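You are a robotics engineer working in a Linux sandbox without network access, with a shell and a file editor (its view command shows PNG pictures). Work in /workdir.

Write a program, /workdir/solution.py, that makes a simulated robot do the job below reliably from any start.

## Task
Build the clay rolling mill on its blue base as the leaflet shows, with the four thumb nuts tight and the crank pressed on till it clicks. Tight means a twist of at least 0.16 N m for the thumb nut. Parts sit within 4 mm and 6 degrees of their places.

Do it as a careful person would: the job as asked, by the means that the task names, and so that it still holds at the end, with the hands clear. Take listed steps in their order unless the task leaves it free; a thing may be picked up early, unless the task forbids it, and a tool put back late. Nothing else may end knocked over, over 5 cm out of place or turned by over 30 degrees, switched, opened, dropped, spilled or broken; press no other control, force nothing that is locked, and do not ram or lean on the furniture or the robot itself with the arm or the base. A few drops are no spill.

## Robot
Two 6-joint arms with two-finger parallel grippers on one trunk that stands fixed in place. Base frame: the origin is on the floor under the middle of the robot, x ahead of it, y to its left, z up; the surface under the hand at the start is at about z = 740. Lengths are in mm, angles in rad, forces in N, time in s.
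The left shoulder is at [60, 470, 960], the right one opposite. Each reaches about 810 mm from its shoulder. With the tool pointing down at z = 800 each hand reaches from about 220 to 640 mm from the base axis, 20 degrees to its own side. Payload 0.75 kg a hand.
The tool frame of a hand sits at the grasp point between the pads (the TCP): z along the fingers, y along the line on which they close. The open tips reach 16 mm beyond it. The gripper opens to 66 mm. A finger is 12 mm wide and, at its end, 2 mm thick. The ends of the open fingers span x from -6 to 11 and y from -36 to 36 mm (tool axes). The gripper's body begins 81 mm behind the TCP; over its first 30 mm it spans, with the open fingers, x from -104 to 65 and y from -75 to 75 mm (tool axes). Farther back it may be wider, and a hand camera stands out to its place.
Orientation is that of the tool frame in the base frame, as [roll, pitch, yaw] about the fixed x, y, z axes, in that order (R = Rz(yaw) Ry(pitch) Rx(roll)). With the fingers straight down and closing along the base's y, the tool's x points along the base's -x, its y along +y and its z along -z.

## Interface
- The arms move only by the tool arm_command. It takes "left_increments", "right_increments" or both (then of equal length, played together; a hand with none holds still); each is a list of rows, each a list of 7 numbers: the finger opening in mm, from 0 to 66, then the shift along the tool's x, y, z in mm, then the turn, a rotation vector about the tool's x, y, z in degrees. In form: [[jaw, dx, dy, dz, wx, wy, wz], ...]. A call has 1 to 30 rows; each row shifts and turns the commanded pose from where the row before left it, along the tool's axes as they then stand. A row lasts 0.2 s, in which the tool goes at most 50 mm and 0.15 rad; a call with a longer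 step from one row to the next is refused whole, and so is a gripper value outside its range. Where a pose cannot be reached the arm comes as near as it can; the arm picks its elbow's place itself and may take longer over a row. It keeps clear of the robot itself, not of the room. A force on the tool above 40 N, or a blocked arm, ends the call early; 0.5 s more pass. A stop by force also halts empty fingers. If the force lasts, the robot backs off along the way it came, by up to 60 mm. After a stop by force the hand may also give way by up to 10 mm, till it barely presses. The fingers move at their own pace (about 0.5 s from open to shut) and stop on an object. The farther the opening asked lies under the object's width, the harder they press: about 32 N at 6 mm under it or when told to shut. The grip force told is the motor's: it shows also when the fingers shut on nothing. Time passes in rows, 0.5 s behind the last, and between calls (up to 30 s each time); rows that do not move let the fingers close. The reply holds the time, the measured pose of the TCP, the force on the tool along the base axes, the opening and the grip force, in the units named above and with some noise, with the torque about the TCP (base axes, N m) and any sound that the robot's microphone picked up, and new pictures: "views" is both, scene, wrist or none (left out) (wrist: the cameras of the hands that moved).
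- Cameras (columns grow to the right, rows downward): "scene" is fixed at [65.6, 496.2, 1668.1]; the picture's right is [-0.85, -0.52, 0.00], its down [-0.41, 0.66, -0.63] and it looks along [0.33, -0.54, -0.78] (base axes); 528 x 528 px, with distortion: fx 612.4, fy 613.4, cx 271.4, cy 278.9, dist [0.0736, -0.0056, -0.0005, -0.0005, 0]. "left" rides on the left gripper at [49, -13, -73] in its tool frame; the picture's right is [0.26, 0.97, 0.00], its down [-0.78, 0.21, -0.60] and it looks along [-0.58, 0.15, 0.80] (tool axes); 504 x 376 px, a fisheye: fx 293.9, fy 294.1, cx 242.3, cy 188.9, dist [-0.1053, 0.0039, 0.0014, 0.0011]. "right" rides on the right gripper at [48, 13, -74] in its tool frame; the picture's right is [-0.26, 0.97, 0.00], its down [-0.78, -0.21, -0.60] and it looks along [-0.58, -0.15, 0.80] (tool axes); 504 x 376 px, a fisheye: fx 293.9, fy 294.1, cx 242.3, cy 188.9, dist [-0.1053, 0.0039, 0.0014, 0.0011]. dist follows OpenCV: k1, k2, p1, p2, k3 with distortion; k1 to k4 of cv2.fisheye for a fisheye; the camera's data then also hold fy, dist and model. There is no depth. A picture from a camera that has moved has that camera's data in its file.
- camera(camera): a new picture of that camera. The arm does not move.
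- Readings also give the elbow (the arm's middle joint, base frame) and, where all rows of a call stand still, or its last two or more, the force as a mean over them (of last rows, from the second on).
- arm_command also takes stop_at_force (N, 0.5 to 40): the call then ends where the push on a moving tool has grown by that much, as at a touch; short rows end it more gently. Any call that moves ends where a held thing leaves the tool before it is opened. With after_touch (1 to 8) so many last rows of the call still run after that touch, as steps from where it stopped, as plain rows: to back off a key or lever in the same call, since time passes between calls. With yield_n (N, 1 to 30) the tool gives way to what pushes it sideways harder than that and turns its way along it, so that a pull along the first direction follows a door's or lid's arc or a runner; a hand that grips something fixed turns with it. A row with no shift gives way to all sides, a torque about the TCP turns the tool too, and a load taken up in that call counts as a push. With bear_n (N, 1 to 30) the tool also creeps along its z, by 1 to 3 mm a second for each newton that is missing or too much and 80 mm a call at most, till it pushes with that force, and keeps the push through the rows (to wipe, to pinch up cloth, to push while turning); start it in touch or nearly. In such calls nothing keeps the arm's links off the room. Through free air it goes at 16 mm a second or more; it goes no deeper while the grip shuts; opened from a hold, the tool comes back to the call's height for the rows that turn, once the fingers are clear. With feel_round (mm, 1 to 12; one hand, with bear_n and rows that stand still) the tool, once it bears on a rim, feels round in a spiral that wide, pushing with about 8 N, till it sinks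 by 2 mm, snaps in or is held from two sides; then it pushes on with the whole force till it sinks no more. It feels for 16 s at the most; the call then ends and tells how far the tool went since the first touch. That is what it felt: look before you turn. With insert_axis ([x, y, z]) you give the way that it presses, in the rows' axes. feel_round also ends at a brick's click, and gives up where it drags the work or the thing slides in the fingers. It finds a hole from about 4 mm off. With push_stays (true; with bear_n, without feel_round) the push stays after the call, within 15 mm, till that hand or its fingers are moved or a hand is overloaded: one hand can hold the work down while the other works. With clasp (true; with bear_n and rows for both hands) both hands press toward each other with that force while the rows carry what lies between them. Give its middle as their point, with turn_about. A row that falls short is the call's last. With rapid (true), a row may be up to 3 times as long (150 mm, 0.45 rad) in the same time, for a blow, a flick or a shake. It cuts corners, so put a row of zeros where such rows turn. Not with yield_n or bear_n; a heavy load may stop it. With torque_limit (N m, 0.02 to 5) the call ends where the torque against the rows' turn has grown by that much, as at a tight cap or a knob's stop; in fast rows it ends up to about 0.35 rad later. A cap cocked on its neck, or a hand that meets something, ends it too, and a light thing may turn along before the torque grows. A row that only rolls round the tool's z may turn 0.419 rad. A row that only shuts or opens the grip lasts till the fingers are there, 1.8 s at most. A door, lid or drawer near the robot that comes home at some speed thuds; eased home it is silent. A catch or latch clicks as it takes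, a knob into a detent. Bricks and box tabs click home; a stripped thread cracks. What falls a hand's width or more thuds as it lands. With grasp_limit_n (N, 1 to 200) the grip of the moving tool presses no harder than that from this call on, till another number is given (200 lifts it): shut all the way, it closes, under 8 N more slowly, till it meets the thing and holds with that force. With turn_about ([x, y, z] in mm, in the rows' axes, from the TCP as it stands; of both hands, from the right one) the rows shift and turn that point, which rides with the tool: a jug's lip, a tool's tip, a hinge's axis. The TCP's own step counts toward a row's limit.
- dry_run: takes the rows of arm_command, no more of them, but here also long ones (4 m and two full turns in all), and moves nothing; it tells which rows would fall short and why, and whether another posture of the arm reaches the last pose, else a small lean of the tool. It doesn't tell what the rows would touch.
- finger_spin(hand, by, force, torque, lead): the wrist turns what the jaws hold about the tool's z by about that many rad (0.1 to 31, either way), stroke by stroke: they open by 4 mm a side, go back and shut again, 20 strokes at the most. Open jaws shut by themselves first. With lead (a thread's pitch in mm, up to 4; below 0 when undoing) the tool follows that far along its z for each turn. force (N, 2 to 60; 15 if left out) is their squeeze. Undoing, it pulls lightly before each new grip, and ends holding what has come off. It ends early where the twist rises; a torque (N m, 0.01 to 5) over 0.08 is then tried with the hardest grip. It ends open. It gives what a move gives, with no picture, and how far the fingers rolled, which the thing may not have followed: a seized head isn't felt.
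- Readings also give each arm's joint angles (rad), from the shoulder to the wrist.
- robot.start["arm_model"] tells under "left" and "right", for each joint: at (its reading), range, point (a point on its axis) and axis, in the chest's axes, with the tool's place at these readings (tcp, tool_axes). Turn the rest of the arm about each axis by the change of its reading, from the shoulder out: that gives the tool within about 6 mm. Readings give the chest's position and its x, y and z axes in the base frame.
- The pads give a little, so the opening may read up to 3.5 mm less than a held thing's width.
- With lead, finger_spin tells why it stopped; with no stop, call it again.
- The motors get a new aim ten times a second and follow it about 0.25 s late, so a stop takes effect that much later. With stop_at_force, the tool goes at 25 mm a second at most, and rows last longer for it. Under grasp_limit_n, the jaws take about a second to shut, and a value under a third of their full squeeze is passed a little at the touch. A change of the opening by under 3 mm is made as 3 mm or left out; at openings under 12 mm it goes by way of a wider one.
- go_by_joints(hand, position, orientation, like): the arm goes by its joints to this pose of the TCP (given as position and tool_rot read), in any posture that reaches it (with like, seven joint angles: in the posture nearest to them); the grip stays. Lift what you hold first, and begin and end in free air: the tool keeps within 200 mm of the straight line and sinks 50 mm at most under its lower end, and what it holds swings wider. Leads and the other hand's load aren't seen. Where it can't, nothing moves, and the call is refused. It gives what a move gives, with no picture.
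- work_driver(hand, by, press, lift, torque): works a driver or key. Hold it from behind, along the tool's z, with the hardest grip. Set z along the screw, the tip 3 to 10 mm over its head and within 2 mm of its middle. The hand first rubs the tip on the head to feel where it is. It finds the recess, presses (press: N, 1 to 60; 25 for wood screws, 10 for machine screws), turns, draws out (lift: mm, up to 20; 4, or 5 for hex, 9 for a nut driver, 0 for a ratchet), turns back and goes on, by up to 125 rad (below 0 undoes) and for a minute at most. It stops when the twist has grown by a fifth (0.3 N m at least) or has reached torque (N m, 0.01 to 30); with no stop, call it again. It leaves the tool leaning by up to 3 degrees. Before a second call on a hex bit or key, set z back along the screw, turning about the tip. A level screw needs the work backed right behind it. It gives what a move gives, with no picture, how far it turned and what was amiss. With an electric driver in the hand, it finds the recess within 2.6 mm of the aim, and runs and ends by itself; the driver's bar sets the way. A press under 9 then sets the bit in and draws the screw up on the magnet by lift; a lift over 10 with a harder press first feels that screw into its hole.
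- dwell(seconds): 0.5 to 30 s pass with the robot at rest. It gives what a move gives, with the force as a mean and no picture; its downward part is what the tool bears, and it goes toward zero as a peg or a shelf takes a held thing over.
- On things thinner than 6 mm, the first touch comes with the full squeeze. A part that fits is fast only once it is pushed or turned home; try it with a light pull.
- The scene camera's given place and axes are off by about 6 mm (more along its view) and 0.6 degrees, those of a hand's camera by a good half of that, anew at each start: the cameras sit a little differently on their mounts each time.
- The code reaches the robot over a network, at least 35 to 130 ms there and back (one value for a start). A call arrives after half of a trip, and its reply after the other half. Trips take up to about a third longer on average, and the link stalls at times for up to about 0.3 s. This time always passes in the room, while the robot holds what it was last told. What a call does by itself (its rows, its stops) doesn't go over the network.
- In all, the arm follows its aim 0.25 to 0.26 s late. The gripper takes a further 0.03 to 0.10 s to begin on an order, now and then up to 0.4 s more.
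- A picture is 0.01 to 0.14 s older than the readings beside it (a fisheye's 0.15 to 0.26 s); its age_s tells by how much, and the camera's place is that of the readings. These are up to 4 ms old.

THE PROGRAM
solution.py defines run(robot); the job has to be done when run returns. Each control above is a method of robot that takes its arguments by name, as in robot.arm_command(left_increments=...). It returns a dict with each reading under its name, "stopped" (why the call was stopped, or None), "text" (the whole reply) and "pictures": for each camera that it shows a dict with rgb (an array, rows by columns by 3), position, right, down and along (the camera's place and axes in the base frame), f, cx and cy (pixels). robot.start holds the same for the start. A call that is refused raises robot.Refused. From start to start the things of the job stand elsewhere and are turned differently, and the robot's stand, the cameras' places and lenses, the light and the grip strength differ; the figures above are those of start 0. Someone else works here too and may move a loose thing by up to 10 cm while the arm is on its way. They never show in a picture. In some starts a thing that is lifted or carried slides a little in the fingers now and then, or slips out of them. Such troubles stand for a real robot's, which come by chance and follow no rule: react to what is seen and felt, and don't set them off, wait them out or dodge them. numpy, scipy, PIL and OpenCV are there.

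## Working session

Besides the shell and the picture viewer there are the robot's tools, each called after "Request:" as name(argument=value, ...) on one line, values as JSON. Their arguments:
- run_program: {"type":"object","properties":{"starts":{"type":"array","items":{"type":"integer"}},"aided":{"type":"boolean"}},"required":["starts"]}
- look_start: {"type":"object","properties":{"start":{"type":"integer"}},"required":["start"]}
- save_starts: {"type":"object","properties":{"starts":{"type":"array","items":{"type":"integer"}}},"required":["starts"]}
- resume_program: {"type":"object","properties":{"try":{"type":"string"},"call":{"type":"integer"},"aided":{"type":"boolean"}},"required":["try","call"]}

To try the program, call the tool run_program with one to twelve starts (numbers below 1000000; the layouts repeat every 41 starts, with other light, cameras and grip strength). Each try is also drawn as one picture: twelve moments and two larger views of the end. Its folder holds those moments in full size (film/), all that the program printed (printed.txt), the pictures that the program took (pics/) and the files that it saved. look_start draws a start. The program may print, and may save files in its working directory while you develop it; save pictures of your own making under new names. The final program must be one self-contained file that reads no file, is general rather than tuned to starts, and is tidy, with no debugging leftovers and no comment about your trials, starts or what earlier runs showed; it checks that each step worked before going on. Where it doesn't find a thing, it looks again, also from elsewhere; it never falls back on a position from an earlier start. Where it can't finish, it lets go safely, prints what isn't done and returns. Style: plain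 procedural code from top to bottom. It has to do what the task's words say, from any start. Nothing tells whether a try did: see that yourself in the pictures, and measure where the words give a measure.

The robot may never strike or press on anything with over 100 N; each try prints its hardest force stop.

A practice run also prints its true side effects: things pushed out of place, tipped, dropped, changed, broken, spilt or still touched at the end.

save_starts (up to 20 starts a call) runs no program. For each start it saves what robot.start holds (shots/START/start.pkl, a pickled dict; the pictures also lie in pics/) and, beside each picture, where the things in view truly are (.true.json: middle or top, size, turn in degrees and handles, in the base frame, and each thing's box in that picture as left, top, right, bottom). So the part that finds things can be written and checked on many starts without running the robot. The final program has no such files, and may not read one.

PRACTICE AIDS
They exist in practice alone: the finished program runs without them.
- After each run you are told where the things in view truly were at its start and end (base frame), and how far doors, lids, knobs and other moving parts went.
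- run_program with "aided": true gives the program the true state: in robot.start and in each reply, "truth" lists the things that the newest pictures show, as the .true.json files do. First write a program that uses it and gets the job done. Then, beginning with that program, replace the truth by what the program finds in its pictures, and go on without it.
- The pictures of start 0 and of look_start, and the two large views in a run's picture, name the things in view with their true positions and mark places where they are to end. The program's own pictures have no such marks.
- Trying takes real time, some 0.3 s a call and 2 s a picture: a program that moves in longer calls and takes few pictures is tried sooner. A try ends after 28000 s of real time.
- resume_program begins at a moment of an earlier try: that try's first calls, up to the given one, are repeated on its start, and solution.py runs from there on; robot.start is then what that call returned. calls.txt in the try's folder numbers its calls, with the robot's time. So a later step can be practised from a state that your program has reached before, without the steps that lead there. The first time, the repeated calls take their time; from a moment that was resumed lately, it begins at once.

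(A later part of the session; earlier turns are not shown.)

```bash
cd /workdir; cat dev/src/i_task.py
```

```text
# ---------------------------------------------------------------- the job

def both_to(job, poses, pace=6.0):
    """Moves both tools at once, in step, on straight lines."""
    count = int(max(apart(arm.aim, T)[0] for arm, T in zip(job.arms, poses)) / pace) + 1
    moves = []
    for arm, T in zip(job.arms, poses):
        path = [joints_for(arm, between(arm.aim, T, (k + 1) / count)) for k in range(count)]
        moves.append((arm, aims_along(arm, path)))
        arm.aim = T
    return play(job, moves)


def draw_base(job, route):
    """Takes the base by its two near studs and slides it along the route."""
    holds = [stud_hold(job, arm, route) for arm in job.arms]
    if any(hold is None for hold in holds):
        raise Trouble("the hands cannot get at the base's studs")
    for arm, hold in zip(job.arms, holds):
        arm.jaw = 26.0
        travel(job, arm, backed(place_of(job.base) @ hold, 75), alone=arm is job.arms[0])
        look(job, arm)
        need_mill(job)
        if apart(route[0], place_of(job.base))[0] > 15:
            return
        glide(job, arm, backed(place_of(job.base) @ hold, 40))
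        settle(job, arm, backed(place_of(job.base) @ hold, 40), 1.5)
        glide(job, arm, place_of(job.base) @ hold, 8)
        settle(job, arm, place_of(job.base) @ hold, 1.0)
    for arm in job.arms:
        grip(job, arm, 0)
        arm.aim = true_pose(arm)
    if all(near_width(arm, 8) for arm in job.arms):
        aimed = here = upright(job.base)
        holds = [inverse(here) @ true_pose(arm) for arm in job.arms]
        for goal in route[1:]:
            for _ in range(9):
                miss = goal[:3, 3] - here[:3, 3]
                if norm(miss) < 4 and abs(heading(here)) < 1.5 * DEG or apart(aimed, here)[0] > 45:
                    break
                aimed = shift(miss * min(1, 45 / norm(miss))) @ aimed @ spin(-0.6 * Z * heading(here))
                ended = both_to(job, [aimed @ hold for hold in holds])
                left, right = (true_pose(arm)[:3, 3] for arm in job.arms)
                across = [holds[0][:3, 3] - holds[1][:3, 3], left - right]
                R = turn(Z * np.diff([np.arctan2(v[1], v[0]) for v in across])[0])
                middle = (left + right - R @ (holds[0][:3, 3] + holds[1][:3, 3])) / 2
                here = frame(R, [*middle[:2], TABLE])
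                if not ended:
                    aimed = here
                    for arm in job.arms:
                        arm.aim = true_pose(arm)
        both_to(job, [true_pose(arm) for arm in job.arms])
        put_on_table(job, job.base, here, 5, 3)
    for arm in job.arms:
        grip(job, arm, 26)
    for arm in job.arms:
        glide(job, arm, backed(true_pose(arm), 75))
        look(job, arm)
    for arm in job.arms:
        park(job, arm)


def persist(job, tries, step, *arguments):
    """Repeats a step till it tells that it is done. After a mishap it starts anew from what is seen."""
    trouble = Trouble("it takes too many steps")
    for _ in range(tries):
        try:
            empty_hands(job)
            if step(job, *arguments):
                return
        except Lost:
            raise
        except Trouble as mishap:
            trouble = mishap
    raise trouble


def bring_base_near(job):
    """One step toward having the base where both hands can work on it upright."""
    find_base(job)
    if job.route is None or apart(job.route[0], place_of(job.base))[0] > 15:
        job.route = route_for_base(job)
    if awkwardness(job, upright(job.base)) < awkwardness(job, job.route[-1]) + 1.5:
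        return True
    for kind in KINDS[1:]:
        search(job, kind, lambda: all_there(job, kind))
    way = next_clearing(job, job.route)
    if way is None:
        draw_base(job, job.route)
    else:
        move_part(job, way)
    return False


# ---------------------------------------------------------------- fitting the parts

ROLL_END, PITCH, TIGHT = 2.8, 1.25, 0.3


def tool_for(job, arm, seat, distance_out):
    """Where the tool stands when the part that it holds is that far from its seat."""
    return place_of(job.base) @ shift(seat.out * distance_out) @ seat.goal @ inverse(arm.held.pose)


def way_left(job, seat, thing):
    return seat.out @ (inverse(place_of(job.base)) @ place_of(thing) - seat.goal)[:3, 3]


def aim_at_seat(job, arm, seat):
    """Chooses how the held part is to sit, from how it lies in the fingers now."""
    way = way_to_fit(job, arm, seat, place_of(job.base), inverse(arm.held.pose), arm.width, obstacles(job), 2.5)
    if way.cost == np.inf:
        raise Trouble(f"the {seat.kind.name} cannot be fitted as it is held")
    seat.goal, seat.drop = inverse(place_of(job.base)) @ way.goal, way.drop


def back_out(job, arm, seat):
    """Gives up on a part that does not go in. Its like may be in the seat already."""
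    seat.doubtful = seat.kind.count > 1
    glide(job, arm, tool_for(job, arm, seat, seat.entry + 22), 8)
    raise Trouble(f"the {seat.kind.name} does not go in")


def start_part(job, arm, seat):
    """Brings the held part onto its studs or its shaft, or into its grooves. Tells how far it has still to go."""
    depth = 9 if seat.kind in (NUT, CRANK) else max(seat.drop, seat.entry - 14)
    u, v = across(seat.out)
    for aside in (0 * u, 0 * u, u, -u, v, -v):
        glide(job, arm, tool_for(job, arm, seat, seat.entry + 5), 8)
        settle(job, arm, tool_for(job, arm, seat, seat.entry + 5), 1.0, arm.held.pose[:3, 3], tries=5)
        check_hand(job, arm)
        aside = shift(1.5 * aside)
        settle(job, arm, aside @ tool_for(job, arm, seat, seat.entry + 4), 0.4, arm.held.pose[:3, 3])
        if feed(job, arm, aside @ tool_for(job, arm, seat, depth), 3, out=place_of(job.base)[:3, :3] @ seat.out) < 3.5:
            return depth
    back_out(job, arm, seat)


def tuck_board(job, arm, seat):
    """Dips one corner of the board's foot into the pocket, slides it into the pocket's corner and stands the board up."""
    def tipped(corner, share, inset, depth):
        low = seat.pose[:3, 3] + corner * (9.5, 29.5, 0)
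        tilt = spin(share * np.array([-2.5 * corner[1], 5 * corner[0], 0]) * DEG, low)
        aside = shift((1.1 - inset) * corner + (seat.entry - depth) * Z)
        return place_of(job.base) @ aside @ tilt @ seat.goal @ inverse(arm.held.pose)

    corners = sorted((np.array([s, t, 0]) for s in PAIR for t in PAIR), key=lambda c: strain(arm, tipped(c, 1, 3, -5), 2.5))
    for corner in corners[0], corners[0], corners[1]:
        glide(job, arm, tipped(corner, 1, 3, -6), 8)
        settle(job, arm, tipped(corner, 1, 3, -6), 1.0, arm.held.pose[:3, 3], tries=5)
        check_hand(job, arm)
        settle(job, arm, tipped(corner, 1, 3, -3), 0.5, arm.held.pose[:3, 3])
        for stage in (1, 3, 3), (1, -2, 4.5), (0.6, -0.5, 7.5), (0, 1.1, 8.5):
            feed(job, arm, tipped(corner, *stage), 2)
        check_hand(job, arm)
        if way_left(job, seat, arm.held) < 3:
            return 0
    back_out(job, arm, seat)


def hand_over(job, arm, seat, pose):
    """From now on the base carries the seat's part. The work on it may have moved the base a little."""
    arm.held, seat.part = None, seat.part or arm.held
    seat.part.carrier, seat.part.pose = job.base, pose
    loosen(job, job.base, (0.5, 0.5, 0), (0, 0, 0.3))
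    loosen(job, seat.part, (0.7, 0.7, 1.5), 0.7, afresh=True)


def lower_part(job, arm, seat, depth):
    """Lowers a block, a roller or a board and lets it go. A block is kept outward, where it passes the roller's end."""
    outward = place_of(job.base)[:3, 1] * np.sign(seat.pose[1, 3])
    for aside in (1.2, 3, 4.5):
        short = 0
        while depth > seat.drop and short < 3.5:
            depth = max(seat.drop, depth - 30)
            short = feed(job, arm, shift(aside * outward) @ tool_for(job, arm, seat, depth), 8)
        if short < 3.5 or aside == 4.5:
            break
        depth += short + 8
        glide(job, arm, shift((aside + 1.5) * outward) @ tool_for(job, arm, seat, depth), 4, free=False)
    grip(job, arm, arm.width + 6)
    hand_over(job, arm, seat, seat.goal)
    glide(job, arm, backed(true_pose(arm), 25), 10)


def draw_tight(job, arm):
    """Turns a nut on in small steps, as long as the fingers stay on it. Tells whether the twist has come to TIGHT."""
    twists, start = [0], true_pose(arm)
    while len(twists) < 12 and arm.joints[5] < ROLL_END + 0.1 and apart(start, true_pose(arm))[0] < 4:
        roll(job, arm, joints_of(arm, arm.command)[5] + 3 * DEG)
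        twists.append(job.reply[arm.name + "_torque"][2])
        if min(twists[-2:]) > TIGHT - 0.05 and max(twists[-2:]) > TIGHT:
            return True
    return False


def nut_height(seat):
    return seat.part.pose[2, 3] - seat.pose[2, 3]


def centre_on_nut(job, arm, seat, within):
    """Brings the open fingers, upright and turned as they are, round a nut on its stud, with their tips clear of the cap."""
    here, low = true_pose(arm), apply(place_of(job.base) @ seat.pose, Z * 23.5)
    up = np.clip(here[2, 3] - low[2], 0, 1.5 + 0.6 * nut_height(seat))
    T = frame(turn(np.cross(Z, here[:3, 2])) @ here[:3, :3], low + Z * up)
    if apart(T, here)[0] > 6:
        glide(job, arm, T, 6)
    settle(job, arm, T, within, slack=(0.5, 0.5, 0.8), tries=4)
    ease(job, arm)


def grip_nut(job, arm, seat):
    """Turns the open fingers back and shuts them on the nut on its stud. Tells whether they hold it."""
    roll(job, arm, -ROLL_END)
    look(job, arm)
    need_mill(job)
    centre_on_nut(job, arm, seat, 1.2)
    grip(job, arm, 0)
    return near_width(arm, 25)


def tighten(job, arm, seat, height):
    """Runs the nut that the fingers hold on its stud down the thread, stroke by stroke, and draws it tight."""
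    for _ in range(16):
        before = arm.joints[5]
        met = not roll(job, arm, ROLL_END, 0.4 if height > 3.5 else 0.2, torque_limit=0.12)
        tips_clear = (true_pose(arm) - place_of(job.base) @ seat.pose)[2, 3] > 19.5
        seat.tight = met and tips_clear and draw_tight(job, arm)
        height -= PITCH * (arm.joints[5] - before) / (2 * np.pi)
        grip(job, arm, 37)
        arm.command = pose_of(arm, np.r_[joints_of(arm, arm.command)[:5], arm.joints[5]])
        hand_over(job, arm, seat, shift(Z * max(height, 0)) @ seat.pose)
        if seat.tight:
            return
        centre_on_nut(job, arm, seat, 3)
        if not grip_nut(job, arm, seat):
            break
        height = nut_height(seat)
    grip(job, arm, 37)


def press_crank(job, arm, seat):
    """Presses the crank along its shaft, straight and ever harder, till it clicks, and lets it go."""
    hub, inward, job.clicked = arm.held.pose[:3, 3], -place_of(job.base)[:3, :3] @ seat.out, False
    for _ in range(8):
        left = way_left(job, seat, arm.held)
        if left > 2 and not job.clicked:
            nudge(job, arm, correction(arm, tool_for(job, arm, seat, left - 2.5), hub, (0.5,) * 3)[0])
    for force in range(6, 32, 2):
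        left = way_left(job, seat, arm.held)
        if left > -30 and not job.clicked:
            push(job, arm, tool_for(job, arm, seat, left), hub, force * inward)
    play(job, [(arm, [arm.joints])])
    slid = -way_left(job, seat, arm.held)
    if slid > 2:
        put_on_table(job, job.base, shift(slid * inward) @ job.base.pose, 1.5 + slid / 5, 1 + slid / 8)
    if not job.clicked:
        glide(job, arm, tool_for(job, arm, seat, seat.entry + 15), 5)
        raise Trouble("the crank does not click")
    grip(job, arm, 14)
    hand_over(job, arm, seat, seat.goal)
    glide(job, arm, shift(-3 * Y) @ backed(true_pose(arm), 25), 8)


def sits(job, arm, seat):
    """Takes a look, and tells whether the part is in its seat rather than hung up above it or gone."""
    if seat.kind is CRANK:
        guesses = [seat.pose @ spin(Y * a * DEG) for a in range(0, 360, 12)]
    else:
        guesses = [shift(Z * up) @ seat.goal @ spin(7 * DEG * tilt)
                   for up in (0, 4, 8, 14, *range(20, int(seat.entry) + 5, 8)) for tilt in (0 * X, X, -X, Y, -Y)]
    refit(job, look(job, arm), arm, seat.part, guesses, 1.5, 3)
    off, axis = inverse(seat.goal) @ seat.part.pose, 1 if seat.kind in (IDLER, DRIVER, CRANK) else 2
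    return just_seen(job, seat.part) and norm(off[:3, 3]) < 4.5 and off[axis, axis] > np.cos(6 * DEG)


def check_seat(job, arm, seat):
    """Draws the hand back and looks at a fitted part from up to three places. One that does not sit is loose again."""
    glide(job, arm, shift(Z * 30) @ true_pose(arm))
    thing, views = seat.part, views_of(job, spot(seat.part))[:2]
    while not sits(job, arm, seat):
        if not views:
            need_mill(job)
            if not just_seen(job, thing):
                seat.part = None
                forget(job, thing)
            elif seat.kind is not NUT:
                seat.part, thing.pose, thing.carrier = None, place_of(thing), None
                loosen(job, thing, 2, 2, afresh=True)
            raise Trouble(f"the {seat.kind.name} does not sit in its place")
        arm, T = views.pop(0)
        arm.jaw = 66.0
        travel(job, arm, T)
        hand_over(job, arm, seat, seat.goal)
    seat.done = seat.kind is not NUT or seat.tight


def fit_part(job, arm, seat):
    """Brings the held part to its seat, leaves it there and makes sure that it sits."""
    aim_at_seat(job, arm, seat)
    travel(job, arm, tool_for(job, arm, seat, seat.entry + 22))
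    check_hand(job, arm)
    need_mill(job)
    aim_at_seat(job, arm, seat)
    depth = tuck_board(job, arm, seat) if seat.kind is BOARD else start_part(job, arm, seat)
    if seat.kind is NUT:
        tighten(job, arm, seat, 7.0)
    elif seat.kind is CRANK:
        press_crank(job, arm, seat)
    else:
        lower_part(job, arm, seat, depth)
    check_seat(job, arm, seat)


def return_to_seat(job, seat):
    """Goes back to a nut that is not tight, or sees whether a part that fell over its seat has dropped into it."""
    find_base(job)
    site, cloud = place_of(job.base), obstacles(job, seat.part)
    _, arm, hold = fitting_holds(job, seat, site, cloud)[0]
    T = way_to_fit(job, arm, seat, site, hold.tool, hold.width, cloud).goal @ hold.tool
    arm.jaw, seat.goal = 42.0 if seat.kind is NUT else 66.0, seat.pose
    seat.part = seat.part or add_thing(job, seat.kind, seat.pose, 1, 1)
    hand_over(job, arm, seat, seat.pose)
    travel(job, arm, backed(T, 50))
    if seat.kind is NUT:
        sits(job, arm, seat)
        if just_seen(job, seat.part) and grip_nut(job, arm, seat):
            tighten(job, arm, seat, nut_height(seat))
        grip(job, arm, 37)
    check_seat(job, arm, seat)


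def fill_seat(job, seat):
    """One step toward having a part in this seat."""
    fallen, job.fallen = job.fallen, None
    over_seat = fallen is seat.kind and norm((job.last_place[fallen.name] - apply(place_of(job.base), seat.pose[:3, 3]))[:2]) < 15
    if seat.part is not None or seat.doubtful or over_seat and seat.kind is not CRANK:
        seat.doubtful = False
        return_to_seat(job, seat)
        return seat.done
    if fallen is not None:
        look_for(job, fallen, lambda: all_there(job, fallen), widely=False)
    if seat is job.seats[0] and not bring_base_near(job):
        return False
    find_base(job)
    search(job, seat.kind, lambda: loose(job, seat.kind))
    thing = max(loose(job, seat.kind), key=lambda t: on_mill(job, t))
    site, cloud = place_of(job.base), obstacles(job, thing)
    fitting = fitting_holds(job, seat, site, cloud)
    way = direct_way(job, seat.kind, place_of(thing), [] if stance_of(thing).then else fitting, cloud)
    if way.cost < np.inf:
        take(job, thing, way)
        fit_part(job, way.arm, seat)
        return seat.done
    way = next_move(job, thing, fitting, mill_cloud(job, site, seat), GRID[:0])
    if way.cost == np.inf:
        thing.doubtful = not on_mill(job, thing)
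        raise Trouble(f"no hand gets hold of the {seat.kind.name}")
    move_part(job, way)
    return False


def begin(robot):
    arms = [make_arm(robot.start, name) for name in ("left", "right")]
    return Record(robot=robot, arms=arms, seats=make_seats(), things=[], base=None, route=None, count=0, looks=0,
                  edge=195, leaflet=(700, 0), last_place={}, fallen=None, clicked=False,
                  watched=np.zeros(len(GRID)), bare=np.zeros(len(GRID)))


def clear_hands(job):
    for arm in job.arms:
        park(job, arm)
    return True


def run(robot):
    job = begin(robot)
    try:
        persist(job, 3, survey)
        for seat in job.seats:
            if not seat.done:
                persist(job, 40 if seat is job.seats[0] else 14, fill_seat, seat)
    except Trouble as trouble:
        print(f"Stopped, as {trouble}. Not fitted:", ", ".join(seat.kind.name for seat in job.seats if not seat.done))
    try:
        persist(job, 3, clear_hands)
    except Trouble as trouble:
        print(f"The hands are not clear, as {trouble}.")
```

```bash
cd /workdir; cat dev/src/f_plan.py
```

```text
# ---------------------------------------------------------------- planning grips and paths

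EASY_REACH, FULL_REACH, TRUNK = 530.0, 594.0, 160.0
JOINT_MARGIN = np.array([0.3, 0.022, 0.07, 0.13, 0.17, 0.05])
HAND = [box((-28, 28), (-77, 77), (-125, -81)), box((-32, 32), (-32, 32), (-235, -125)),
        box((-106, -28), (-25, 25), (-140, -87)), box((28, 66), (-26, 26), (-100, -70)),
        box((-28, -8), (-35, 35), (-81, -72)), box((8, 28), (-35, 35), (-81, -72))]
HAND_CORNERS = np.vstack([list(product(*zip(s.a, s.b))) for s in HAND])
# Fingers that come in askew turn a block into line as they close. These are such turns, each with its cost.
STRAIGHT = [(np.zeros(3), 0)]
ASKEW = sorted(((np.array([a, 0, b]) * DEG, abs(a) / 5 + abs(b) / 4)
                for a, b in product((0, 12, -12, 24, -24), (0, 22, -22))), key=lambda tilt: tilt[1])


def make_holds(points, width, leans, closes_along_x=False, tilts=STRAIGHT):
    """Ways to hold a thing, as tool frames in its own frame, with the lean about the closing line."""
    base = pointing((0, 0, 0), 90.0 * closes_along_x)
    return [Record(tool=shift(p) @ base @ spin(-Y * lean * DEG), width=width, lean=lean, tilts=tilts,
                   cost=cost + abs(lean) / 20 + (lean / 35) ** 2) for p, cost in points for lean in leans]


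def equip_kinds():
    """Gives each kind its holds, and the turns that leave it alike."""
    leans, half_turn = (0, 10, -10, 20, -20, 30, -30, 40, -40, 50), [np.eye(4), spin(Z * np.pi)]
    for kind in KINDS:
        kind.alike = half_turn
    for kind in (BEARING, SPACER, CAP):
        top = kind.solids[0].b[2]
        kind.holds = make_holds([((x, 0, top + up), abs(x) / 8 + abs(up + 4) / 12)
                                 for x, up in ((0, -4), (0, 1), (-15, -2), (15, -2), (-30, -2))], 20, leans, tilts=ASKEW)
    for kind in (IDLER, DRIVER):
        kind.holds = make_holds([((0, 0, 8), 0), ((0, 0, 12), 1), ((0, -14, 11), 1.5), ((0, 14, 11), 1.5)], 32, leans, True)
        kind.holds += [Record(**{**vars(h), "tool": spin(Z * np.pi) @ h.tool}) for h in kind.holds]
        kind.alike = [spin(Y * a * DEG) for a in (0, 12, -12, 24, -24)]
    IDLER.alike = IDLER.alike + [spin(Z * np.pi) @ S for S in IDLER.alike]
    BOARD.holds = make_holds([((0, y, 65.5), abs(y) / 20) for y in (0, -25, 25)], 52, leans, True)
    BOARD.holds += make_holds([((0, s * 48.2, 70), 2.5) for s in PAIR], 52, leans, True)
    BOARD.holds += make_holds([((x, s * 48.2, 74), 3 + abs(x) / 8) for s in PAIR for x in (0, -17, 17)], 7.7, leans)
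    NUT.holds = make_holds([((0, 0, 20.5), 0)], 25, (0,))
    for lean in (10, 20, 30, 38, 46, 53):
        NUT.holds += make_holds([(apply(pointing(Z * 12, 0, lean), (-3.5, 0, -9 - lean / 20)), 0)], 25, (lean,))
    NUT.alike = [spin(Z * a * DEG) for a in range(0, 360, 15)]
    CRANK.holds = []
    for lean, side in product((-30, -20, -10, 0, 10), PAIR):
        tip = pointing((21 + 0.12 * lean, -20, 2), 90 - 90 * side, side * lean)
        CRANK.holds += [Record(tool=tip @ shift((-3.8, 0, -17)), width=7.5, lean=lean, tilts=STRAIGHT,
                               cost=2 - 2 * side + (lean + 30) / 7)]
    CRANK.alike = [np.eye(4)]


def hand_corners(T, gap):
    return apply(T, np.vstack([[(x, s * (gap / 2 + 2), 17) for x in (-2, 9) for s in PAIR], HAND_CORNERS]))


def over_table(corners):
    return min(corners[:4, 2].min() - TABLE + 2, corners[4:, 2].min() - TABLE - 8)


def add_stance(kind, turned, then, width, pinches):
    """Adds a way of lying toppled, turned by these degrees, with the stance that follows on the way up.

    A pinch is a point for the pads' middle and the bearing toward which the fingers lean for that step.
    """
    def suits(stance, hold):
        return max(over_table(hand_corners(shift(Z * TABLE) @ stance.pose @ S @ hold.tool, width)) for S in kind.alike) > 2

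    T = spin(np.multiply(turned, DEG))
    stance = Record(pose=shift(-Z * apply(T, kind.cloud)[:, 2].min()) @ T, period=2 * np.pi, then=then, holds=[])
    for (p, bearing), lean in product(pinches, (1, -1, 20, -20, 30, -30, 40, -40, 50, -50, 60)):
        tool = pointing(apply(stance.pose, p), bearing + 180 * (lean < 0), lean) @ shift((-3.5, 0, -9))
        tool[2, 3] += max(0, 2.5 - hand_corners(tool, width)[:4, 2].min())
        hold = Record(tool=inverse(stance.pose) @ tool, width=width, lean=lean, tilts=STRAIGHT, cost=abs(lean) / 40)
        stance.holds += [hold] * bool(suits(stance, hold))
    stance.onward = [hold for hold in stance.holds if suits(then, hold)]
    kind.stances.append(stance)
    return stance


def equip_stances():
    """Gives each kind the ways in which it can lie, first the one in which it is laid out."""
    for kind in KINDS[1:]:
        kind.stances = [Record(pose=shift(Z * z), period=kind.period, then=None, holds=kind.holds, onward=kind.holds)
                        for z in ((kind.lies, 16) if kind in (IDLER, DRIVER) else (kind.lies,))]
        kind.standing = kind.stances[-1]
    for kind in (BEARING, SPACER, CAP):
        top = kind.solids[0].b[2]
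        end = add_stance(kind, (0, 90, 0), kind.standing, 20, [((-24, 0, top - 9), 180)])
        add_stance(kind, (90, 0, 0), end, top, [((-14, 2, top / 2), 0), ((14, 2, top / 2), 180)])
        if kind is not SPACER:
            add_stance(kind, (180, 0, 0), end, 20, [((-24, 0, 9), 0)])
    add_stance(BOARD, (0, 71.4, 0), BOARD.standing, 7.7, [((-15, s * 48.2, 65.5), 180) for s in PAIR])
    end = add_stance(BOARD, (65.3, 0, 0), BOARD.standing, 52, [((0, 48.2, 60), 90), ((0, 20, 55), 90)])
    add_stance(BOARD, (180, 0, 0), end, 19, [((0, 18, 14), 90)])
    side = add_stance(NUT, (0, 90, 0), NUT.standing, 25, [(Z * 12, 180)])
    add_stance(NUT, (0, 53, 0), NUT.standing, 25, [(Z * 12, 180)])
    add_stance(NUT, (0, 180, 0), side, 25, [(Z * 12, 180)])


equip_kinds()
equip_stances()


def strain(arm, T, grace=0.0):
    """How awkward a pose is for an arm; infinite where it cannot get there."""
    far = reach(arm, T)
    if far > FULL_REACH + 2 * grace:
        return np.inf
    q = joints_of(arm, T)
    if far > FULL_REACH - 12 or q[1] > JOINT_HIGH[1] - 0.08:
        q = joints_for(arm, T)
    room = (np.minimum(q - JOINT_LOW, JOINT_HIGH - q) - JOINT_MARGIN).min()
    return np.inf if room < 0 else (max(0, far - EASY_REACH) / 28) ** 2 + max(0, 1 - room / 0.3) * 2 + abs(q[5]) / 4


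def cloud_of(things):
    return np.vstack([np.zeros((0, 3))] + [apply(place_of(t), t.kind.cloud) for t in things])


def obstacles(job, *leave_out):
    return cloud_of([t for t in job.things if not any(t is o for o in leave_out) and not in_hand(t)])


def in_hand(thing):
    return thing.carrier is not None and thing.carrier.kind is None


def hand_distance(Q, gap):
    """Distance of points, given in the tool frame, from the hand."""
    x, y, back = Q[:, 0] - 3, np.abs(Q[:, 1]) - gap / 2, 17 - Q[:, 2]
    width = np.maximum(-x - np.minimum(5 + 0.36 * back, 31), x - np.minimum(6.5 + 0.27 * back, 24))
    out = np.c_[0.95 * width, np.maximum(-y, 0.92 * (y - np.minimum(2.2 + 0.43 * back, 26))), np.abs(back - 49) - 49]
    finger = np.linalg.norm(np.maximum(out, 0), axis=1) + np.minimum(out.max(1), 0)
    return np.minimum(finger, distance(HAND, Q))


def clearance(job, T, gap, cloud, load=None):
    """How far the hand at T, and the thing that it holds, keep from table, trunk, leaflet and the points."""
    corners = hand_corners(T, gap)
    low, high = corners.min(0) - 30, corners.max(0) + 30
    room = min(over_table(corners), corners[:, 0].min() - TRUNK + 10)
    facing = corners[np.abs(corners[:, 1] - job.leaflet[1]) < 230]
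    if len(facing):
        room = min(room, (job.leaflet[0] + 0.3 * (facing[:, 2] - TABLE) - facing[:, 0]).min())
    near = cloud[((cloud > low) & (cloud < high)).all(1)]
    if len(near):
        room = min(room, hand_distance(apply(inverse(T), near), gap).min())
    if load is not None:
        carried = T @ load.pose
        near = cloud[np.linalg.norm(cloud - apply(carried, load.kind.middle), axis=1) < load.kind.radius + 30]
        room = min(room, apply(carried, load.kind.cloud)[:, 2].min() - TABLE,
                   distance(load.kind.solids, apply(inverse(carried), near)).min(initial=30))
    return room


def crowding(room):
    return np.inf if room < 1.0 else 2 * max(0, 1 - room / 5) ** 2


def backed(T, by):
    return T @ shift(-Z * by)


def way_to_take(job, arm, kind, T, hold, cloud):
    """The best tool pose for taking a thing at T with this hold."""
    best = Record(cost=np.inf)
    for tilt, extra in hold.tilts:
        if extra >= best.cost:
            break
        tools = [(spin(tilt, apply(S @ hold.tool, 10 * Z)) @ S @ hold.tool, S) for S in kind.alike]
        options = [(strain(arm, T @ tool) + extra + norm(S[:2, 2]), tool, S) for tool, S in tools]
        for cost, tool, S in sorted(options, key=lambda o: o[0]):
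            for rank, spare in enumerate((17, 28, 38) if extra else (14, 9)):
                if cost + rank < best.cost and joints_of(arm, backed(T @ tool, 65))[2] < JOINT_HIGH[2] - 0.03:
                    jaw = min(66, hold.width + spare)
                    total = cost + rank + crowding(min(clearance(job, backed(T @ tool, by), jaw, cloud) for by in (0, 20, 45)))
                    if total < best.cost:
                        best = Record(cost=total, arm=arm, hold=hold, jaw=jaw, tool=tool, held=inverse(S @ hold.tool))
    return best


def way_to_put(job, arm, goals, tool, width, cloud, drops=(0,), rise=25, grace=0.0):
    """The best of the goal poses for a thing that is held with the tool at `tool` in its frame."""
    best = Record(cost=np.inf)
    for cost, k in sorted((strain(arm, shift(Z * rise) @ T @ tool, grace) + extra, k) for k, (T, extra) in enumerate(goals)):
        T = goals[k][0]
        for drop in drops:
            if cost + drop / 8 < best.cost:
                room = grace + min(clearance(job, shift(Z * (drop + up)) @ T @ tool, width + 4, cloud) for up in (0, rise / 2))
                if cost + drop / 8 + crowding(room) < best.cost:
                    best = Record(cost=cost + drop / 8 + crowding(room), goal=T, drop=drop)
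    return best


def alike_goals(kind, T):
    return [(T @ S, norm(S[:2, 2])) for S in kind.alike]


def way_to_fit(job, arm, seat, site, tool, width, cloud, grace=0.0):
    """The best way of bringing a held thing to its seat on a mill at `site`."""
    kind, T = seat.kind, site @ seat.pose
    lean = np.arccos(min(1, -tool[2, 2])) / DEG
    if kind is NUT and lean > 5 or kind is BOARD and width < 20:
        return Record(cost=np.inf)
    if kind is CRANK:
        # With its arm raised and the fingers leaning toward the gap between the nuts, there is most room for them.
        raised = (11.5 if tool[0, 0] < 0 else 15) * DEG - np.arctan2(tool[0, 2], -tool[2, 2])
        goals = [(shift(-8 * T[:3, 1]) @ T @ spin(-Y * raised), 0)]
        way = way_to_put(job, arm, goals, tool, width, cloud, grace=grace + 4, rise=0)
        return Record(cost=way.cost, goal=T @ spin(-Y * raised), drop=0)
    drops = (0, 4, 8, 12, 15) if kind in (BEARING, SPACER, CAP) else (0,)
    rise = 20 if kind is NUT else 0.6 * (TABLE + STUD_TOP - T[2, 3])
    return way_to_put(job, arm, alike_goals(kind, T), tool, width, cloud, drops, rise, grace)


def fitting_holds(job, seat, site, cloud):
    """The holds with which an arm could bring a part to this seat, best first."""
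    ways = [(hold.cost + way_to_fit(job, arm, seat, site, hold.tool, hold.width, cloud).cost, arm, hold)
            for arm in job.arms for hold in seat.kind.holds if abs(hold.lean) <= (20 if seat.entry > 20 else 30)]
    if min(w[0] for w in ways) == np.inf:
        raise Trouble(f"no hand reaches the place of the {seat.kind.name}")
    return sorted((w for w in ways if w[0] < np.inf), key=lambda w: w[0])


def direct_way(job, kind, T, fitting, cloud):
    """The best way of taking a thing at T that also suits its seat."""
    best = Record(cost=np.inf)
    cloud = np.vstack([cloud, apply(T, kind.cloud)])
    for cost, arm, hold in fitting:
        if cost < best.cost:
            way = way_to_take(job, arm, kind, T, hold, cloud)
            way.cost += cost
            best = way if way.cost < best.cost else best
    return best


def find_bounds(job):
    """The table's near edge and the foot of the leaflet, from the map of the bare table."""
    x, y = (GRID[:, :2] - spot(job.base)[:2]).T
    rows = np.unique(GRID[:, 0])
    bare = np.array([job.bare[m].sum() / max(1, job.watched[m].sum()) for m in (
        (GRID[:, 0] == row) & (np.abs(y) < 170) for row in rows)]) > 0.6
    behind = rows[~bare & (rows > spot(job.base)[0] + 130)]
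    job.edge = rows[bare].min() - 5
    job.leaflet = behind.min(initial=rows[-1]) - 5, spot(job.base)[1]


def bare_table(job):
    """A map of how far each place is from anything but the bare table."""
    bare = (job.bare >= 1) & (job.bare >= 0.6 * job.watched)
    bare = cv2.morphologyEx(np.pad(bare.reshape(65, -1), 1).astype(np.uint8), cv2.MORPH_CLOSE, np.ones((3, 3)))
    bare[[0, -1]], bare[:, [0, -1]] = 0, 0
    return 10 * cv2.distanceTransform(bare, cv2.DIST_L2, 5)[1:-1, 1:-1].ravel() - 5


def grid_index(P):
    cell = np.clip(np.round((P[:, :2] - GRID[0, :2]) / 10).astype(int), 0, (64, 120))
    return cell[:, 0] * 121 + cell[:, 1]


def free_table(job, cloud):
    """A map of how far each place is from all these points and from the edges of the bare table."""
    free = np.ones(len(GRID), np.uint8)
    free[grid_index(cloud)] = 0
    return np.minimum(10 * cv2.distanceTransform(free.reshape(65, -1), cv2.DIST_L2, 5).ravel() - 5, bare_table(job))


def ways_to_take(job, thing, holds, *leave_out):
    """The best way of taking a thing for each arm and each lean."""
    cloud = obstacles(job, *leave_out)
    ways = [way_to_take(job, arm, thing.kind, place_of(thing), hold, cloud) for arm in job.arms for hold in holds]
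    best = {}
    for way in sorted((w for w in ways if w.cost < np.inf), key=lambda w: w.cost + w.hold.cost):
        best.setdefault((way.arm.name, way.hold.lean), way)
    return list(best.values())


def way_round(job, thing, takes, stance, onward, keep_clear, later):
    """One of the takes and a free place for the thing in this stance, where an onward hold can take it among `later`."""
    kind, cloud = thing.kind, obstacles(job, thing)
    free, options = free_table(job, np.vstack([cloud, keep_clear])), []
    places = (free > 22) & (np.round(GRID[:, :2] / 10) % 2 == 0).all(1) & (np.abs(GRID[:, 1]) < 470)
    for p, yaw in product(GRID[places] if takes else (), np.arange(0, stance.period, 30 * DEG)):
        T = frame(turn(Z * yaw), p) @ stance.pose
        room = free[grid_index(apply(T, kind.cloud[::9]))].min()
        second = min(c + least_strain(arm, kind, T, hold) for c, arm, hold in onward[:4]) if room >= 14 else np.inf
        if second < np.inf:
            extra = 3 * max(0, 1 - room / 35) + norm(p - spot(thing)) / 300
            options += [(w.cost + w.hold.cost + least_strain(w.arm, kind, T, w.hold) + second + extra, extra, w, T)
                        for w in takes[:8]]
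    best = Record(cost=np.inf)
    for bound, extra, way, T in sorted(options, key=lambda o: o[0])[:400]:
        if bound >= best.cost - 0.5:
            break
        put = way_to_put(job, way.arm, alike_goals(kind, T), way.hold.tool, way.hold.width + 6, cloud)
        if put.cost < np.inf:
            cost = way.cost + way.hold.cost + put.cost + extra + direct_way(job, kind, T, onward[:6], later).cost
            best = Record(cost=cost, thing=thing, take=way, goal=put.goal) if cost < best.cost else best
    return best


def least_strain(arm, kind, T, hold):
    if norm(T[:3, 3] - arm.shoulder) > FULL_REACH + 60 + 3 * abs(hold.lean):
        return np.inf
    return min(strain(arm, T @ S @ hold.tool) for S in kind.alike[::1 + (kind is NUT)])


def within_reach(arm, T, limit=FULL_REACH):
    wrist = T[:3, 3] - arm.links[2] * T[:3, 2] - arm.shoulder
    allowed = np.sqrt(max(0, limit ** 2 - wrist[2] ** 2))
    return shift(-unit(wrist * [1, 1, 0]) * max(0, norm(wrist[:2]) - allowed)) @ T


def column(arm, T, heights):
    """Joint readings at these heights over T: plumb above it as far as the arm reaches."""
    limit = max(FULL_REACH, reach(arm, T))
    return joints_along(arm, [T] + [within_reach(arm, shift(Z * (z - T[2, 3])) @ T, limit) for z in heights])[1:]


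def path_to(job, arm, T):
    """A joint path to T that rises as far as needed to pass over everything. A load is kept as low as that allows."""
    def room(q):
        return clearance(job, true_pose(arm, q), arm.jaw, cloud, arm.held)

    here, cloud, last = true_pose(arm), obstacles(job), joints_for(arm, T)
    mm, swing, direct = apart(here, T)[0], np.abs(last - arm.joints).max(), straight(arm, here, T)
    if swing < 0.5 and mm < 120 and min(map(room, direct)) > min(12, room(arm.joints) - 0.5, room(last) - 0.5):
        return direct
    floor = (max if arm.held is None else min)(here[2, 3], T[2, 3])
    heights, count = np.arange(floor, max(floor, 1000) + 15, 15), int(max(mm / 12, swing / 0.06)) + 2
    levels = np.linspace(column(arm, here, heights), column(arm, T, heights), count, axis=1)
    needed = np.array([next((k + 1 for k in reversed(range(len(heights) - 1)) if room(levels[k, j]) < 15), 0)
                       for j in range(count)])
    needed[[0, -1]] = np.maximum(needed[[0, -1]], (np.array([here[2, 3], T[2, 3]]) - floor) // 15)
    steps = np.arange(count)
    chosen = (needed - 2 * np.maximum(0, np.abs(steps - steps[:, None]) - 2)).max(1).clip(0, len(heights) - 1)
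    up, down = (column(arm, end, np.linspace(end[2, 3], heights[chosen[k]], 12)) for end, k in ((here, 0), (T, -1)))
    return up + list(levels[chosen, steps]) + down[::-1]
```

```bash
cd /workdir; sed -n 1,330p dev/src/e_see.py
```

```text
# ---------------------------------------------------------------- pictures

def project(lens, P):
    r = np.hypot(P[:, 0], P[:, 1]) + 1e-9
    angle = np.minimum(np.arctan2(r, P[:, 2]), 1.35)
    bent = angle * np.polyval([*lens["dist"][::-1], 1], angle ** 2) / r
    return np.c_[lens["cx"] + lens["f"] * bent * P[:, 0], lens["cy"] + lens["fy"] * bent * P[:, 1]]


def ray(lens, uv):
    v = (uv - np.array([lens["cx"], lens["cy"]])) / [lens["f"], lens["fy"]]
    angles = np.linspace(0, 1.35, 200)
    angle = np.interp(norm(v), angles * np.polyval([*lens["dist"][::-1], 1], angles ** 2), angles)
    return np.r_[np.sin(angle) * unit(v), np.cos(angle)]


def pixels(image, uv):
    """Values at these pixels; zero outside the picture."""
    u, v = np.round(uv).astype(int).T
    inside = (u >= 0) & (v >= 0) & (u < image.shape[1]) & (v < image.shape[0])
    return np.where(inside, image[v * inside, u * inside], np.zeros(1, image.dtype))


def fill(image, uv):
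    cv2.fillConvexPoly(image, cv2.convexHull(np.round(uv * 4).astype(np.int32)), 1, shift=2)


def grow(mask, by):
    return cv2.dilate(mask.astype(np.uint8), np.ones((2 * by + 1, 2 * by + 1), np.uint8)) > 0


def open_view(picture):
    smooth = cv2.GaussianBlur(picture["rgb"].astype(np.float32), (0, 0), 0.7)
    red, green, blue = np.moveaxis(16 * np.sqrt(smooth + 8), 2, 0)
    v, u = np.mgrid[:smooth.shape[0], :smooth.shape[1]]
    free = (u > 2) & (v > 2) & (u < u.max() - 2) & (v < v.max() - 2)
    free &= np.hypot(u - picture["cx"], v - picture["cy"]) < 262
    tones = np.dstack([(red + green + blue) / 3, 1.3 * (red - green), 1.1 * (blue - (red + green) / 2)])
    return Record(lens=picture, smooth=smooth, tones=tones, free=free)


def hide_fingers(view, arm):
    mask = np.zeros(view.free.shape, np.uint8)
    for side, piece in product(PAIR, FINGER):
        corners = apply(inverse(arm.mount), (piece + Y * arm.gap / 2) * [1, side, 1])
        for k in range(len(corners)):
            for other in corners[:k]:
                fill(mask, project(view.lens, np.vstack([np.linspace(corners[k], other, 4), corners.mean(0)])))
    view.free &= ~grow(mask, 2)


def sort_colours(view, arm):
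    """Masks of the kit's colours, judged against the grey of the table."""
    image = cv2.GaussianBlur(view.smooth, (0, 0), 0.7) + 4
    sample = image[view.free][::5]
    tint = np.log(sample / sample[:, 1:2]) - np.log(arm.grey / arm.grey[1])
    table = sample[(np.abs(tint).max(1) < (0.06 if arm.knows_grey else 0.2)) & (sample[:, 1] > 55)]
    if len(table) > 600:
        arm.grey, arm.knows_grey = np.median(table, 0), True
    red, light, blue = np.moveaxis(np.log(image / arm.grey), 2, 0)
    red, blue = red - light, blue - light
    view.tints = np.dstack([red, blue, light])
    hue, strength = np.arctan2(blue, red) / DEG, np.hypot(red, blue)

    def tinted(low, high, least):
        return (hue > low) & (hue < high) & (strength > least)

    view.colours = {
        "blue": tinted(108, 160, 0.1), "green": tinted(-160, -115, 0.15), "red": tinted(-22, 12, 0.35),
        "orange": tinted(-46, -24, 0.3) | tinted(-65, -24, 0.66), "yellow": tinted(-110, -67, 0.25),
        "wood": tinted(-67, -47, 0.22) & (strength < 0.66), "black": (strength < 0.16) & (light < -0.45),
        "white": (strength < 0.15) & (light > 0.2), "grey": (strength < 0.08) & (light > -0.6) & (light < 0.25)}
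    view.shades = {**view.colours, "white": (strength < 0.22) & (light > -0.35), "black": (strength < 0.2) & (light < -0.2)}


def hidden(solids, eye, P):
    """Which of the points lie behind or in one of the solids."""
    d = P - eye
    d[np.abs(d) < 1e-9] = 1e-9
    result = np.zeros(len(P), bool)
    for s in solids:
        if s.form == "box":
            t0, t1 = (s.a + 0.15 - eye) / d, (s.b - 0.15 - eye) / d
            enter, leave = np.minimum(t0, t1).max(1), np.maximum(t0, t1).min(1)
        else:
            n = unit(s.b - s.a)
            along, speed = (eye - s.a) @ n, d @ n + 1e-9
            off, drift = eye - s.a - along * n, d - speed[:, None] * n
            a, b = (drift ** 2).sum(1) + 1e-9, drift @ off
            root = np.sqrt(np.maximum(b * b - a * (off @ off - (s.r - 0.15) ** 2), 0))
            t0, t1 = (0.15 - along) / speed, (norm(s.b - s.a) - 0.15 - along) / speed
            enter = np.maximum((-b - root) / a, np.minimum(t0, t1))
            leave = np.minimum((-b + root) / a, np.maximum(t0, t1))
        result |= (enter < leave) & (enter < 1) & (leave > 0)
    return result


def in_sight(view, kind, C, P, others):
    """Which points of a thing at C, in the camera's frame, the picture can show."""
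    Q = apply(C, P)
    seen = (Q[:, 2] > 10) & pixels(view.free, project(view.lens, Q))
    seen[seen] = ~hidden(kind.solids, inverse(C)[:3, 3], P[seen])
    for other, back in others:
        seen[seen] = ~hidden(other.solids, back[:3, 3], apply(back, Q[seen]))
    return seen


def outline(kind, eye):
    edges = [kind.edges]
    for s in kind.solids:
        if s.form == "rod":
            n = unit(s.b - s.a)
            out = eye - s.a - n * (n @ (eye - s.a))
            sine = s.r / norm(out)
            for side in PAIR if sine < 0.95 else ():
                flank = s.r * (unit(out) * sine + side * np.cross(n, unit(out)) * np.sqrt(1 - sine ** 2))
                edges.append(line(s.a + flank, s.b + flank))
    return np.vstack(edges)


def silhouette(view, kind, C, colour=None):
    mask = np.zeros(view.free.shape, np.uint8)
    for solid, rim in zip(kind.solids, kind.rims):
        Q = apply(C, rim)
        if colour in (None, solid.colour) and (Q[:, 2] > 5).any():
            fill(mask, project(view.lens, Q[Q[:, 2] > 5]))
    return mask > 0


def edge_points(view, C, edges):
    """Pixels of edge points, the normals there, and how a step of the thing shifts them along these."""
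    P = edges[:, :3]
    uv = project(view.lens, apply(C, P))
    slopes = np.stack([(project(view.lens, apply(C, P + 0.01 * axis)) - uv) / 0.01 for axis in (X, Y, Z)], 2)
    along = np.einsum("nij,nj->ni", slopes, edges[:, 3:])
    normal = along[:, ::-1] * [1, -1] / (np.linalg.norm(along, axis=1)[:, None] + 1e-9)
    J = np.einsum("ni,nij->nj", normal, slopes)
    return uv, normal, np.c_[J, np.cross(P, J)]


def find_edges(view, uv, normal, span):
    """How far along its normal each point's edge lies, and how clear it is."""
    gap = 0.5 if span < 8 else 1.0
    steps = np.arange(-span - 2 * gap, span + 2.01 * gap, gap)
    profile = 0
    for aside in (-1.5, 0, 1.5):
        at = (uv + aside * normal[:, ::-1] * [1, -1])[:, None] + steps[:, None] * normal[:, None]
        profile = profile + cv2.remap(view.tones, at.astype(np.float32), None, cv2.INTER_LINEAR,
                                      borderMode=cv2.BORDER_REPLICATE) / 3
    slope = np.linalg.norm(profile[:, 2:] - profile[:, :-2], axis=2) / (2 * gap)
    before, here, after, steps = slope[:, :-2], slope[:, 1:-1], slope[:, 2:], steps[2:-2]
    score = np.sqrt(here) * (here >= before) * (here >= after) * np.exp(-0.5 * (steps / (0.8 * span)) ** 2)
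    best = np.arange(len(uv)), score.argmax(1)
    a, b, c = before[best], here[best], after[best]
    offset = steps[best[1]] + gap * np.clip(0.5 * (a - c) / np.minimum(a - 2 * b + c, -1e-6), -0.5, 0.5)
    return offset, np.clip((b - 1.2) / 4, 0, 1) * (score[best] > 0)


def find_mount(arm, pictures):
    """The hand camera's true place on the gripper, from the edges of the open fingers in the mean of its pictures."""
    picture = {**pictures[-1], "rgb": np.mean([p["rgb"] for p in pictures], 0)}
    given = frame(np.array([picture["right"], picture["down"], picture["along"]]).T, picture["position"])
    given = from_step(to_step(inverse(arm.read) @ given))
    finger = np.vstack([line((-4.18, 0.9, 8), (-23.84, 6.36, -46), 2.5), line((7.9, 0.08, 16.9), (2.6, 0.08, 16.9), 0.9),
                        line((10, 5.06, 10), (16.02, 18.03, -20), 1.7)]) + np.r_[Y * arm.gap / 2, 0, 0, 0]
    edges = np.vstack([finger, finger * [1, -1, 1, 1, -1, 1]])
    view, firmness, best = open_view(picture), np.diag(np.r_[[3.0] * 3, [0.004] * 3] ** -2), (-1, None)
    for guess in product(range(-6, 7, 4), range(-6, 7, 4), range(-15, 16, 5)):
        step = np.r_[given[:3, :3] @ guess, 0, 0, 0]
        for span in (16, 14, 10, 8, 6, 4, 3, 2, 2):
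            uv, normal, J = edge_points(view, inverse(given) @ from_step(step), edges)
            offset, weight = find_edges(view, uv, normal, span)
            weight *= pixels(view.free, uv) / (1 + (4 * offset / span) ** 2)
            step += np.linalg.solve(J.T @ (weight[:, None] * J) + firmness, J.T @ (weight * offset) - firmness @ step)
        if weight.sum() > best[0]:
            best = weight.sum(), step
    return inverse(from_step(best[1])) @ given


# ---------------------------------------------------------------- where things are
#
# One Kalman filter holds the errors of both arms and the poses of all things. A thing's pose is
# kept relative to what carries it: the table, an arm or the base.

ARM_STATE = len(ARM_SPREAD)
GRID = np.array(list(product(np.arange(150, 800, 10), np.arange(-600, 610, 10), [TABLE])))


def slot(job, item):
    if item.kind is None:
        first = ARM_STATE * (item is job.arms[1])
        return slice(first, first + ARM_STATE)
    first = 2 * ARM_STATE + 6 * [t is item for t in job.things].index(True)
    return slice(first, first + 6)


def place_of(item):
    if item is None:
        return np.eye(4)
    return true_pose(item) if item.kind is None else place_of(item.carrier) @ item.pose


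def spot(item):
    return place_of(item)[:3, 3]


def middle_of(thing):
    return apply(place_of(thing), thing.kind.middle)


def loosen(job, thing, mm, degrees, afresh=False, axes=None):
    """Widens what is known of a thing's pose, by these spreads along and about the room's axes or the given ones."""
    own, T = slot(job, thing), place_of(thing)
    if afresh:
        job.doubt[own], job.doubt[:, own] = 0, 0
    axes = adjoint(inverse(T) @ (shift(T[:3, 3]) if axes is None else axes))
    axes = axes * np.r_[np.ones(3) * mm, np.ones(3) * degrees * DEG]
    job.doubt[own, own] += axes @ axes.T


def put_on_table(job, thing, T, mm, degrees):
    thing.carrier, thing.pose = None, T
    give = 1.5 if thing.kind in (IDLER, DRIVER, CRANK) else 0.15 if T[2, 2] > 0.99 else 0.7
    loosen(job, thing, (mm, mm, give), (give, give, degrees), afresh=True)


def add_thing(job, kind, T, mm, degrees):
    strayed = job.base is not None
    thing = Record(kind=kind, seen=0, missed=0, seen_at=-1, shown=0.0, votes=0.0, moves=0, lay=T, number=job.count,
                   strayed=strayed, doubtful=strayed)
    job.count += 1
    job.things.append(thing)
    job.doubt = np.pad(job.doubt, (0, 6))
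    put_on_table(job, thing, T, mm, degrees)
    return thing


def forget(job, thing):
    if thing.seen:
        job.last_place[thing.kind.name] = spot(thing)
    own = slot(job, thing)
    job.doubt = np.delete(np.delete(job.doubt, own, 0), own, 1)
    job.things = [t for t in job.things if t is not thing]


def adjoint(T):
    R = T[:3, :3]
    return np.block([[R, np.cross(T[:3, 3], R.T).T], [np.zeros((3, 3)), R]])


def turn_round(job, thing, twin):
    """Takes a thing to lie the other way round, which is known as well as the first."""
    own, A = slot(job, thing), adjoint(inverse(twin))
    thing.pose, job.doubt[own] = thing.pose @ twin, A @ job.doubt[own]
    job.doubt[:, own] = job.doubt[:, own] @ A.T


def sensitivity(job, item):
    """How the filter's state moves an arm's tool or a thing, in its own axes."""
    A = np.zeros((6, len(job.doubt)))
    if item.kind is None:
        if item.slopes is None:
            back = inverse(true_pose(item))
            item.slopes = np.array([to_step(back @ true_pose(item, None, item.errors + 1e-5 * e)) / 1e-5
                                    for e in np.eye(ARM_STATE)]).T
        A[:, slot(job, item)] = item.slopes
        return A
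    A[:, slot(job, item)] = np.eye(6)
    return A if item.carrier is None else A + adjoint(inverse(item.pose)) @ sensitivity(job, item.carrier)


def expect(job, arm, thing):
    """A thing's pose in the camera, its sensitivity and its covariance."""
    T = inverse(true_pose(arm)) @ place_of(thing)
    A = sensitivity(job, thing) - adjoint(inverse(T)) @ sensitivity(job, arm)
    floor = np.diag(np.r_[[0.25] * 3, [0.25 / thing.kind.radius] * 3] ** 2)
    return inverse(arm.mount) @ T, A, A @ job.doubt @ A.T + floor


def best_shift(view, shape, colour, span):
    """The shift in the picture that lays a shape best over a colour's mask, and how well it lies there."""
    x, y, w, h = cv2.boundingRect(shape.astype(np.uint8))
    if w == 0:
        return np.zeros(2), -1.0
    pad = span + 4
    window = np.pad(colour, pad)[y:y + h + 2 * pad, x:x + w + 2 * pad] - 0.4
    window *= np.pad(view.free, pad)[y:y + h + 2 * pad, x:x + w + 2 * pad]
    shape = np.pad(shape[y:y + h, x:x + w], 4)
    stencil = (1.5 * shape - 0.5 * grow(shape, 4)) / shape.sum()
    score = cv2.matchTemplate(window.astype(np.float32), stencil.astype(np.float32), cv2.TM_CCORR)
    _, best, _, at = cv2.minMaxLoc(score - 0.03 * ((np.indices(score.shape) / span - 1) ** 2).sum(0))
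    return np.array(at, float) - span, best


def colour_share(view, kind, C, others, shape, masks):
    """The share of a thing's visible faces that has its colour."""
    thin = len(kind.skin) // 1000 * 2 + 1
    P, paint = kind.skin[::thin], kind.paint[::thin]
    uv = project(view.lens, apply(C, P))
    seen = in_sight(view, kind, C, P, others) & (paint != "") & pixels(~grow(~shape, 1), uv)
    hits = sum(pixels(masks[c], uv[seen & (paint == c)]).sum() for c in set(paint[seen]))
    return hits / max(1, seen.sum())


def fit(job, view, arm, thing):
    """Fits a thing's edges to the picture, starting from where it is expected."""
    kind = thing.kind
    C0, A, S = expect(job, arm, thing)
    middle, camera, others = apply(C0, kind.middle), inverse(true_pose(arm) @ arm.mount), []
    for other in job.things:
        C = camera @ place_of(other)
        centre = apply(C, other.kind.middle)
        wide = sum(np.arcsin(min(1, k.radius / norm(c))) for k, c in ((kind, middle), (other.kind, centre)))
        if other is not thing and unit(centre) @ unit(middle) > np.cos(wide):
            others.append((other.kind, inverse(C)))
    step, C, edges = np.zeros(6), C0, None
    for lap in range(20):
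        if lap % 3 == 0:
            edges = outline(kind, inverse(C)[:3, 3])
            edges = edges[in_sight(view, kind, C, edges[:, :3], others)]
            if len(edges) < 14:
                return None
        uv, normal, J = edge_points(view, C, edges)
        if lap == 0:
            unsure = np.percentile(np.sqrt(np.einsum("ni,ij,nj->n", J, S, J)), 85)
            span = np.clip(2 * unsure + 1.5, 2, 14)
        if lap == 0 and unsure > 3 and thing.carrier is None:
            shape = silhouette(view, kind, C, kind.colour)
            offset = normal @ best_shift(view, shape, view.colours[kind.colour], int(min(3 * unsure, 45)))[0]
```

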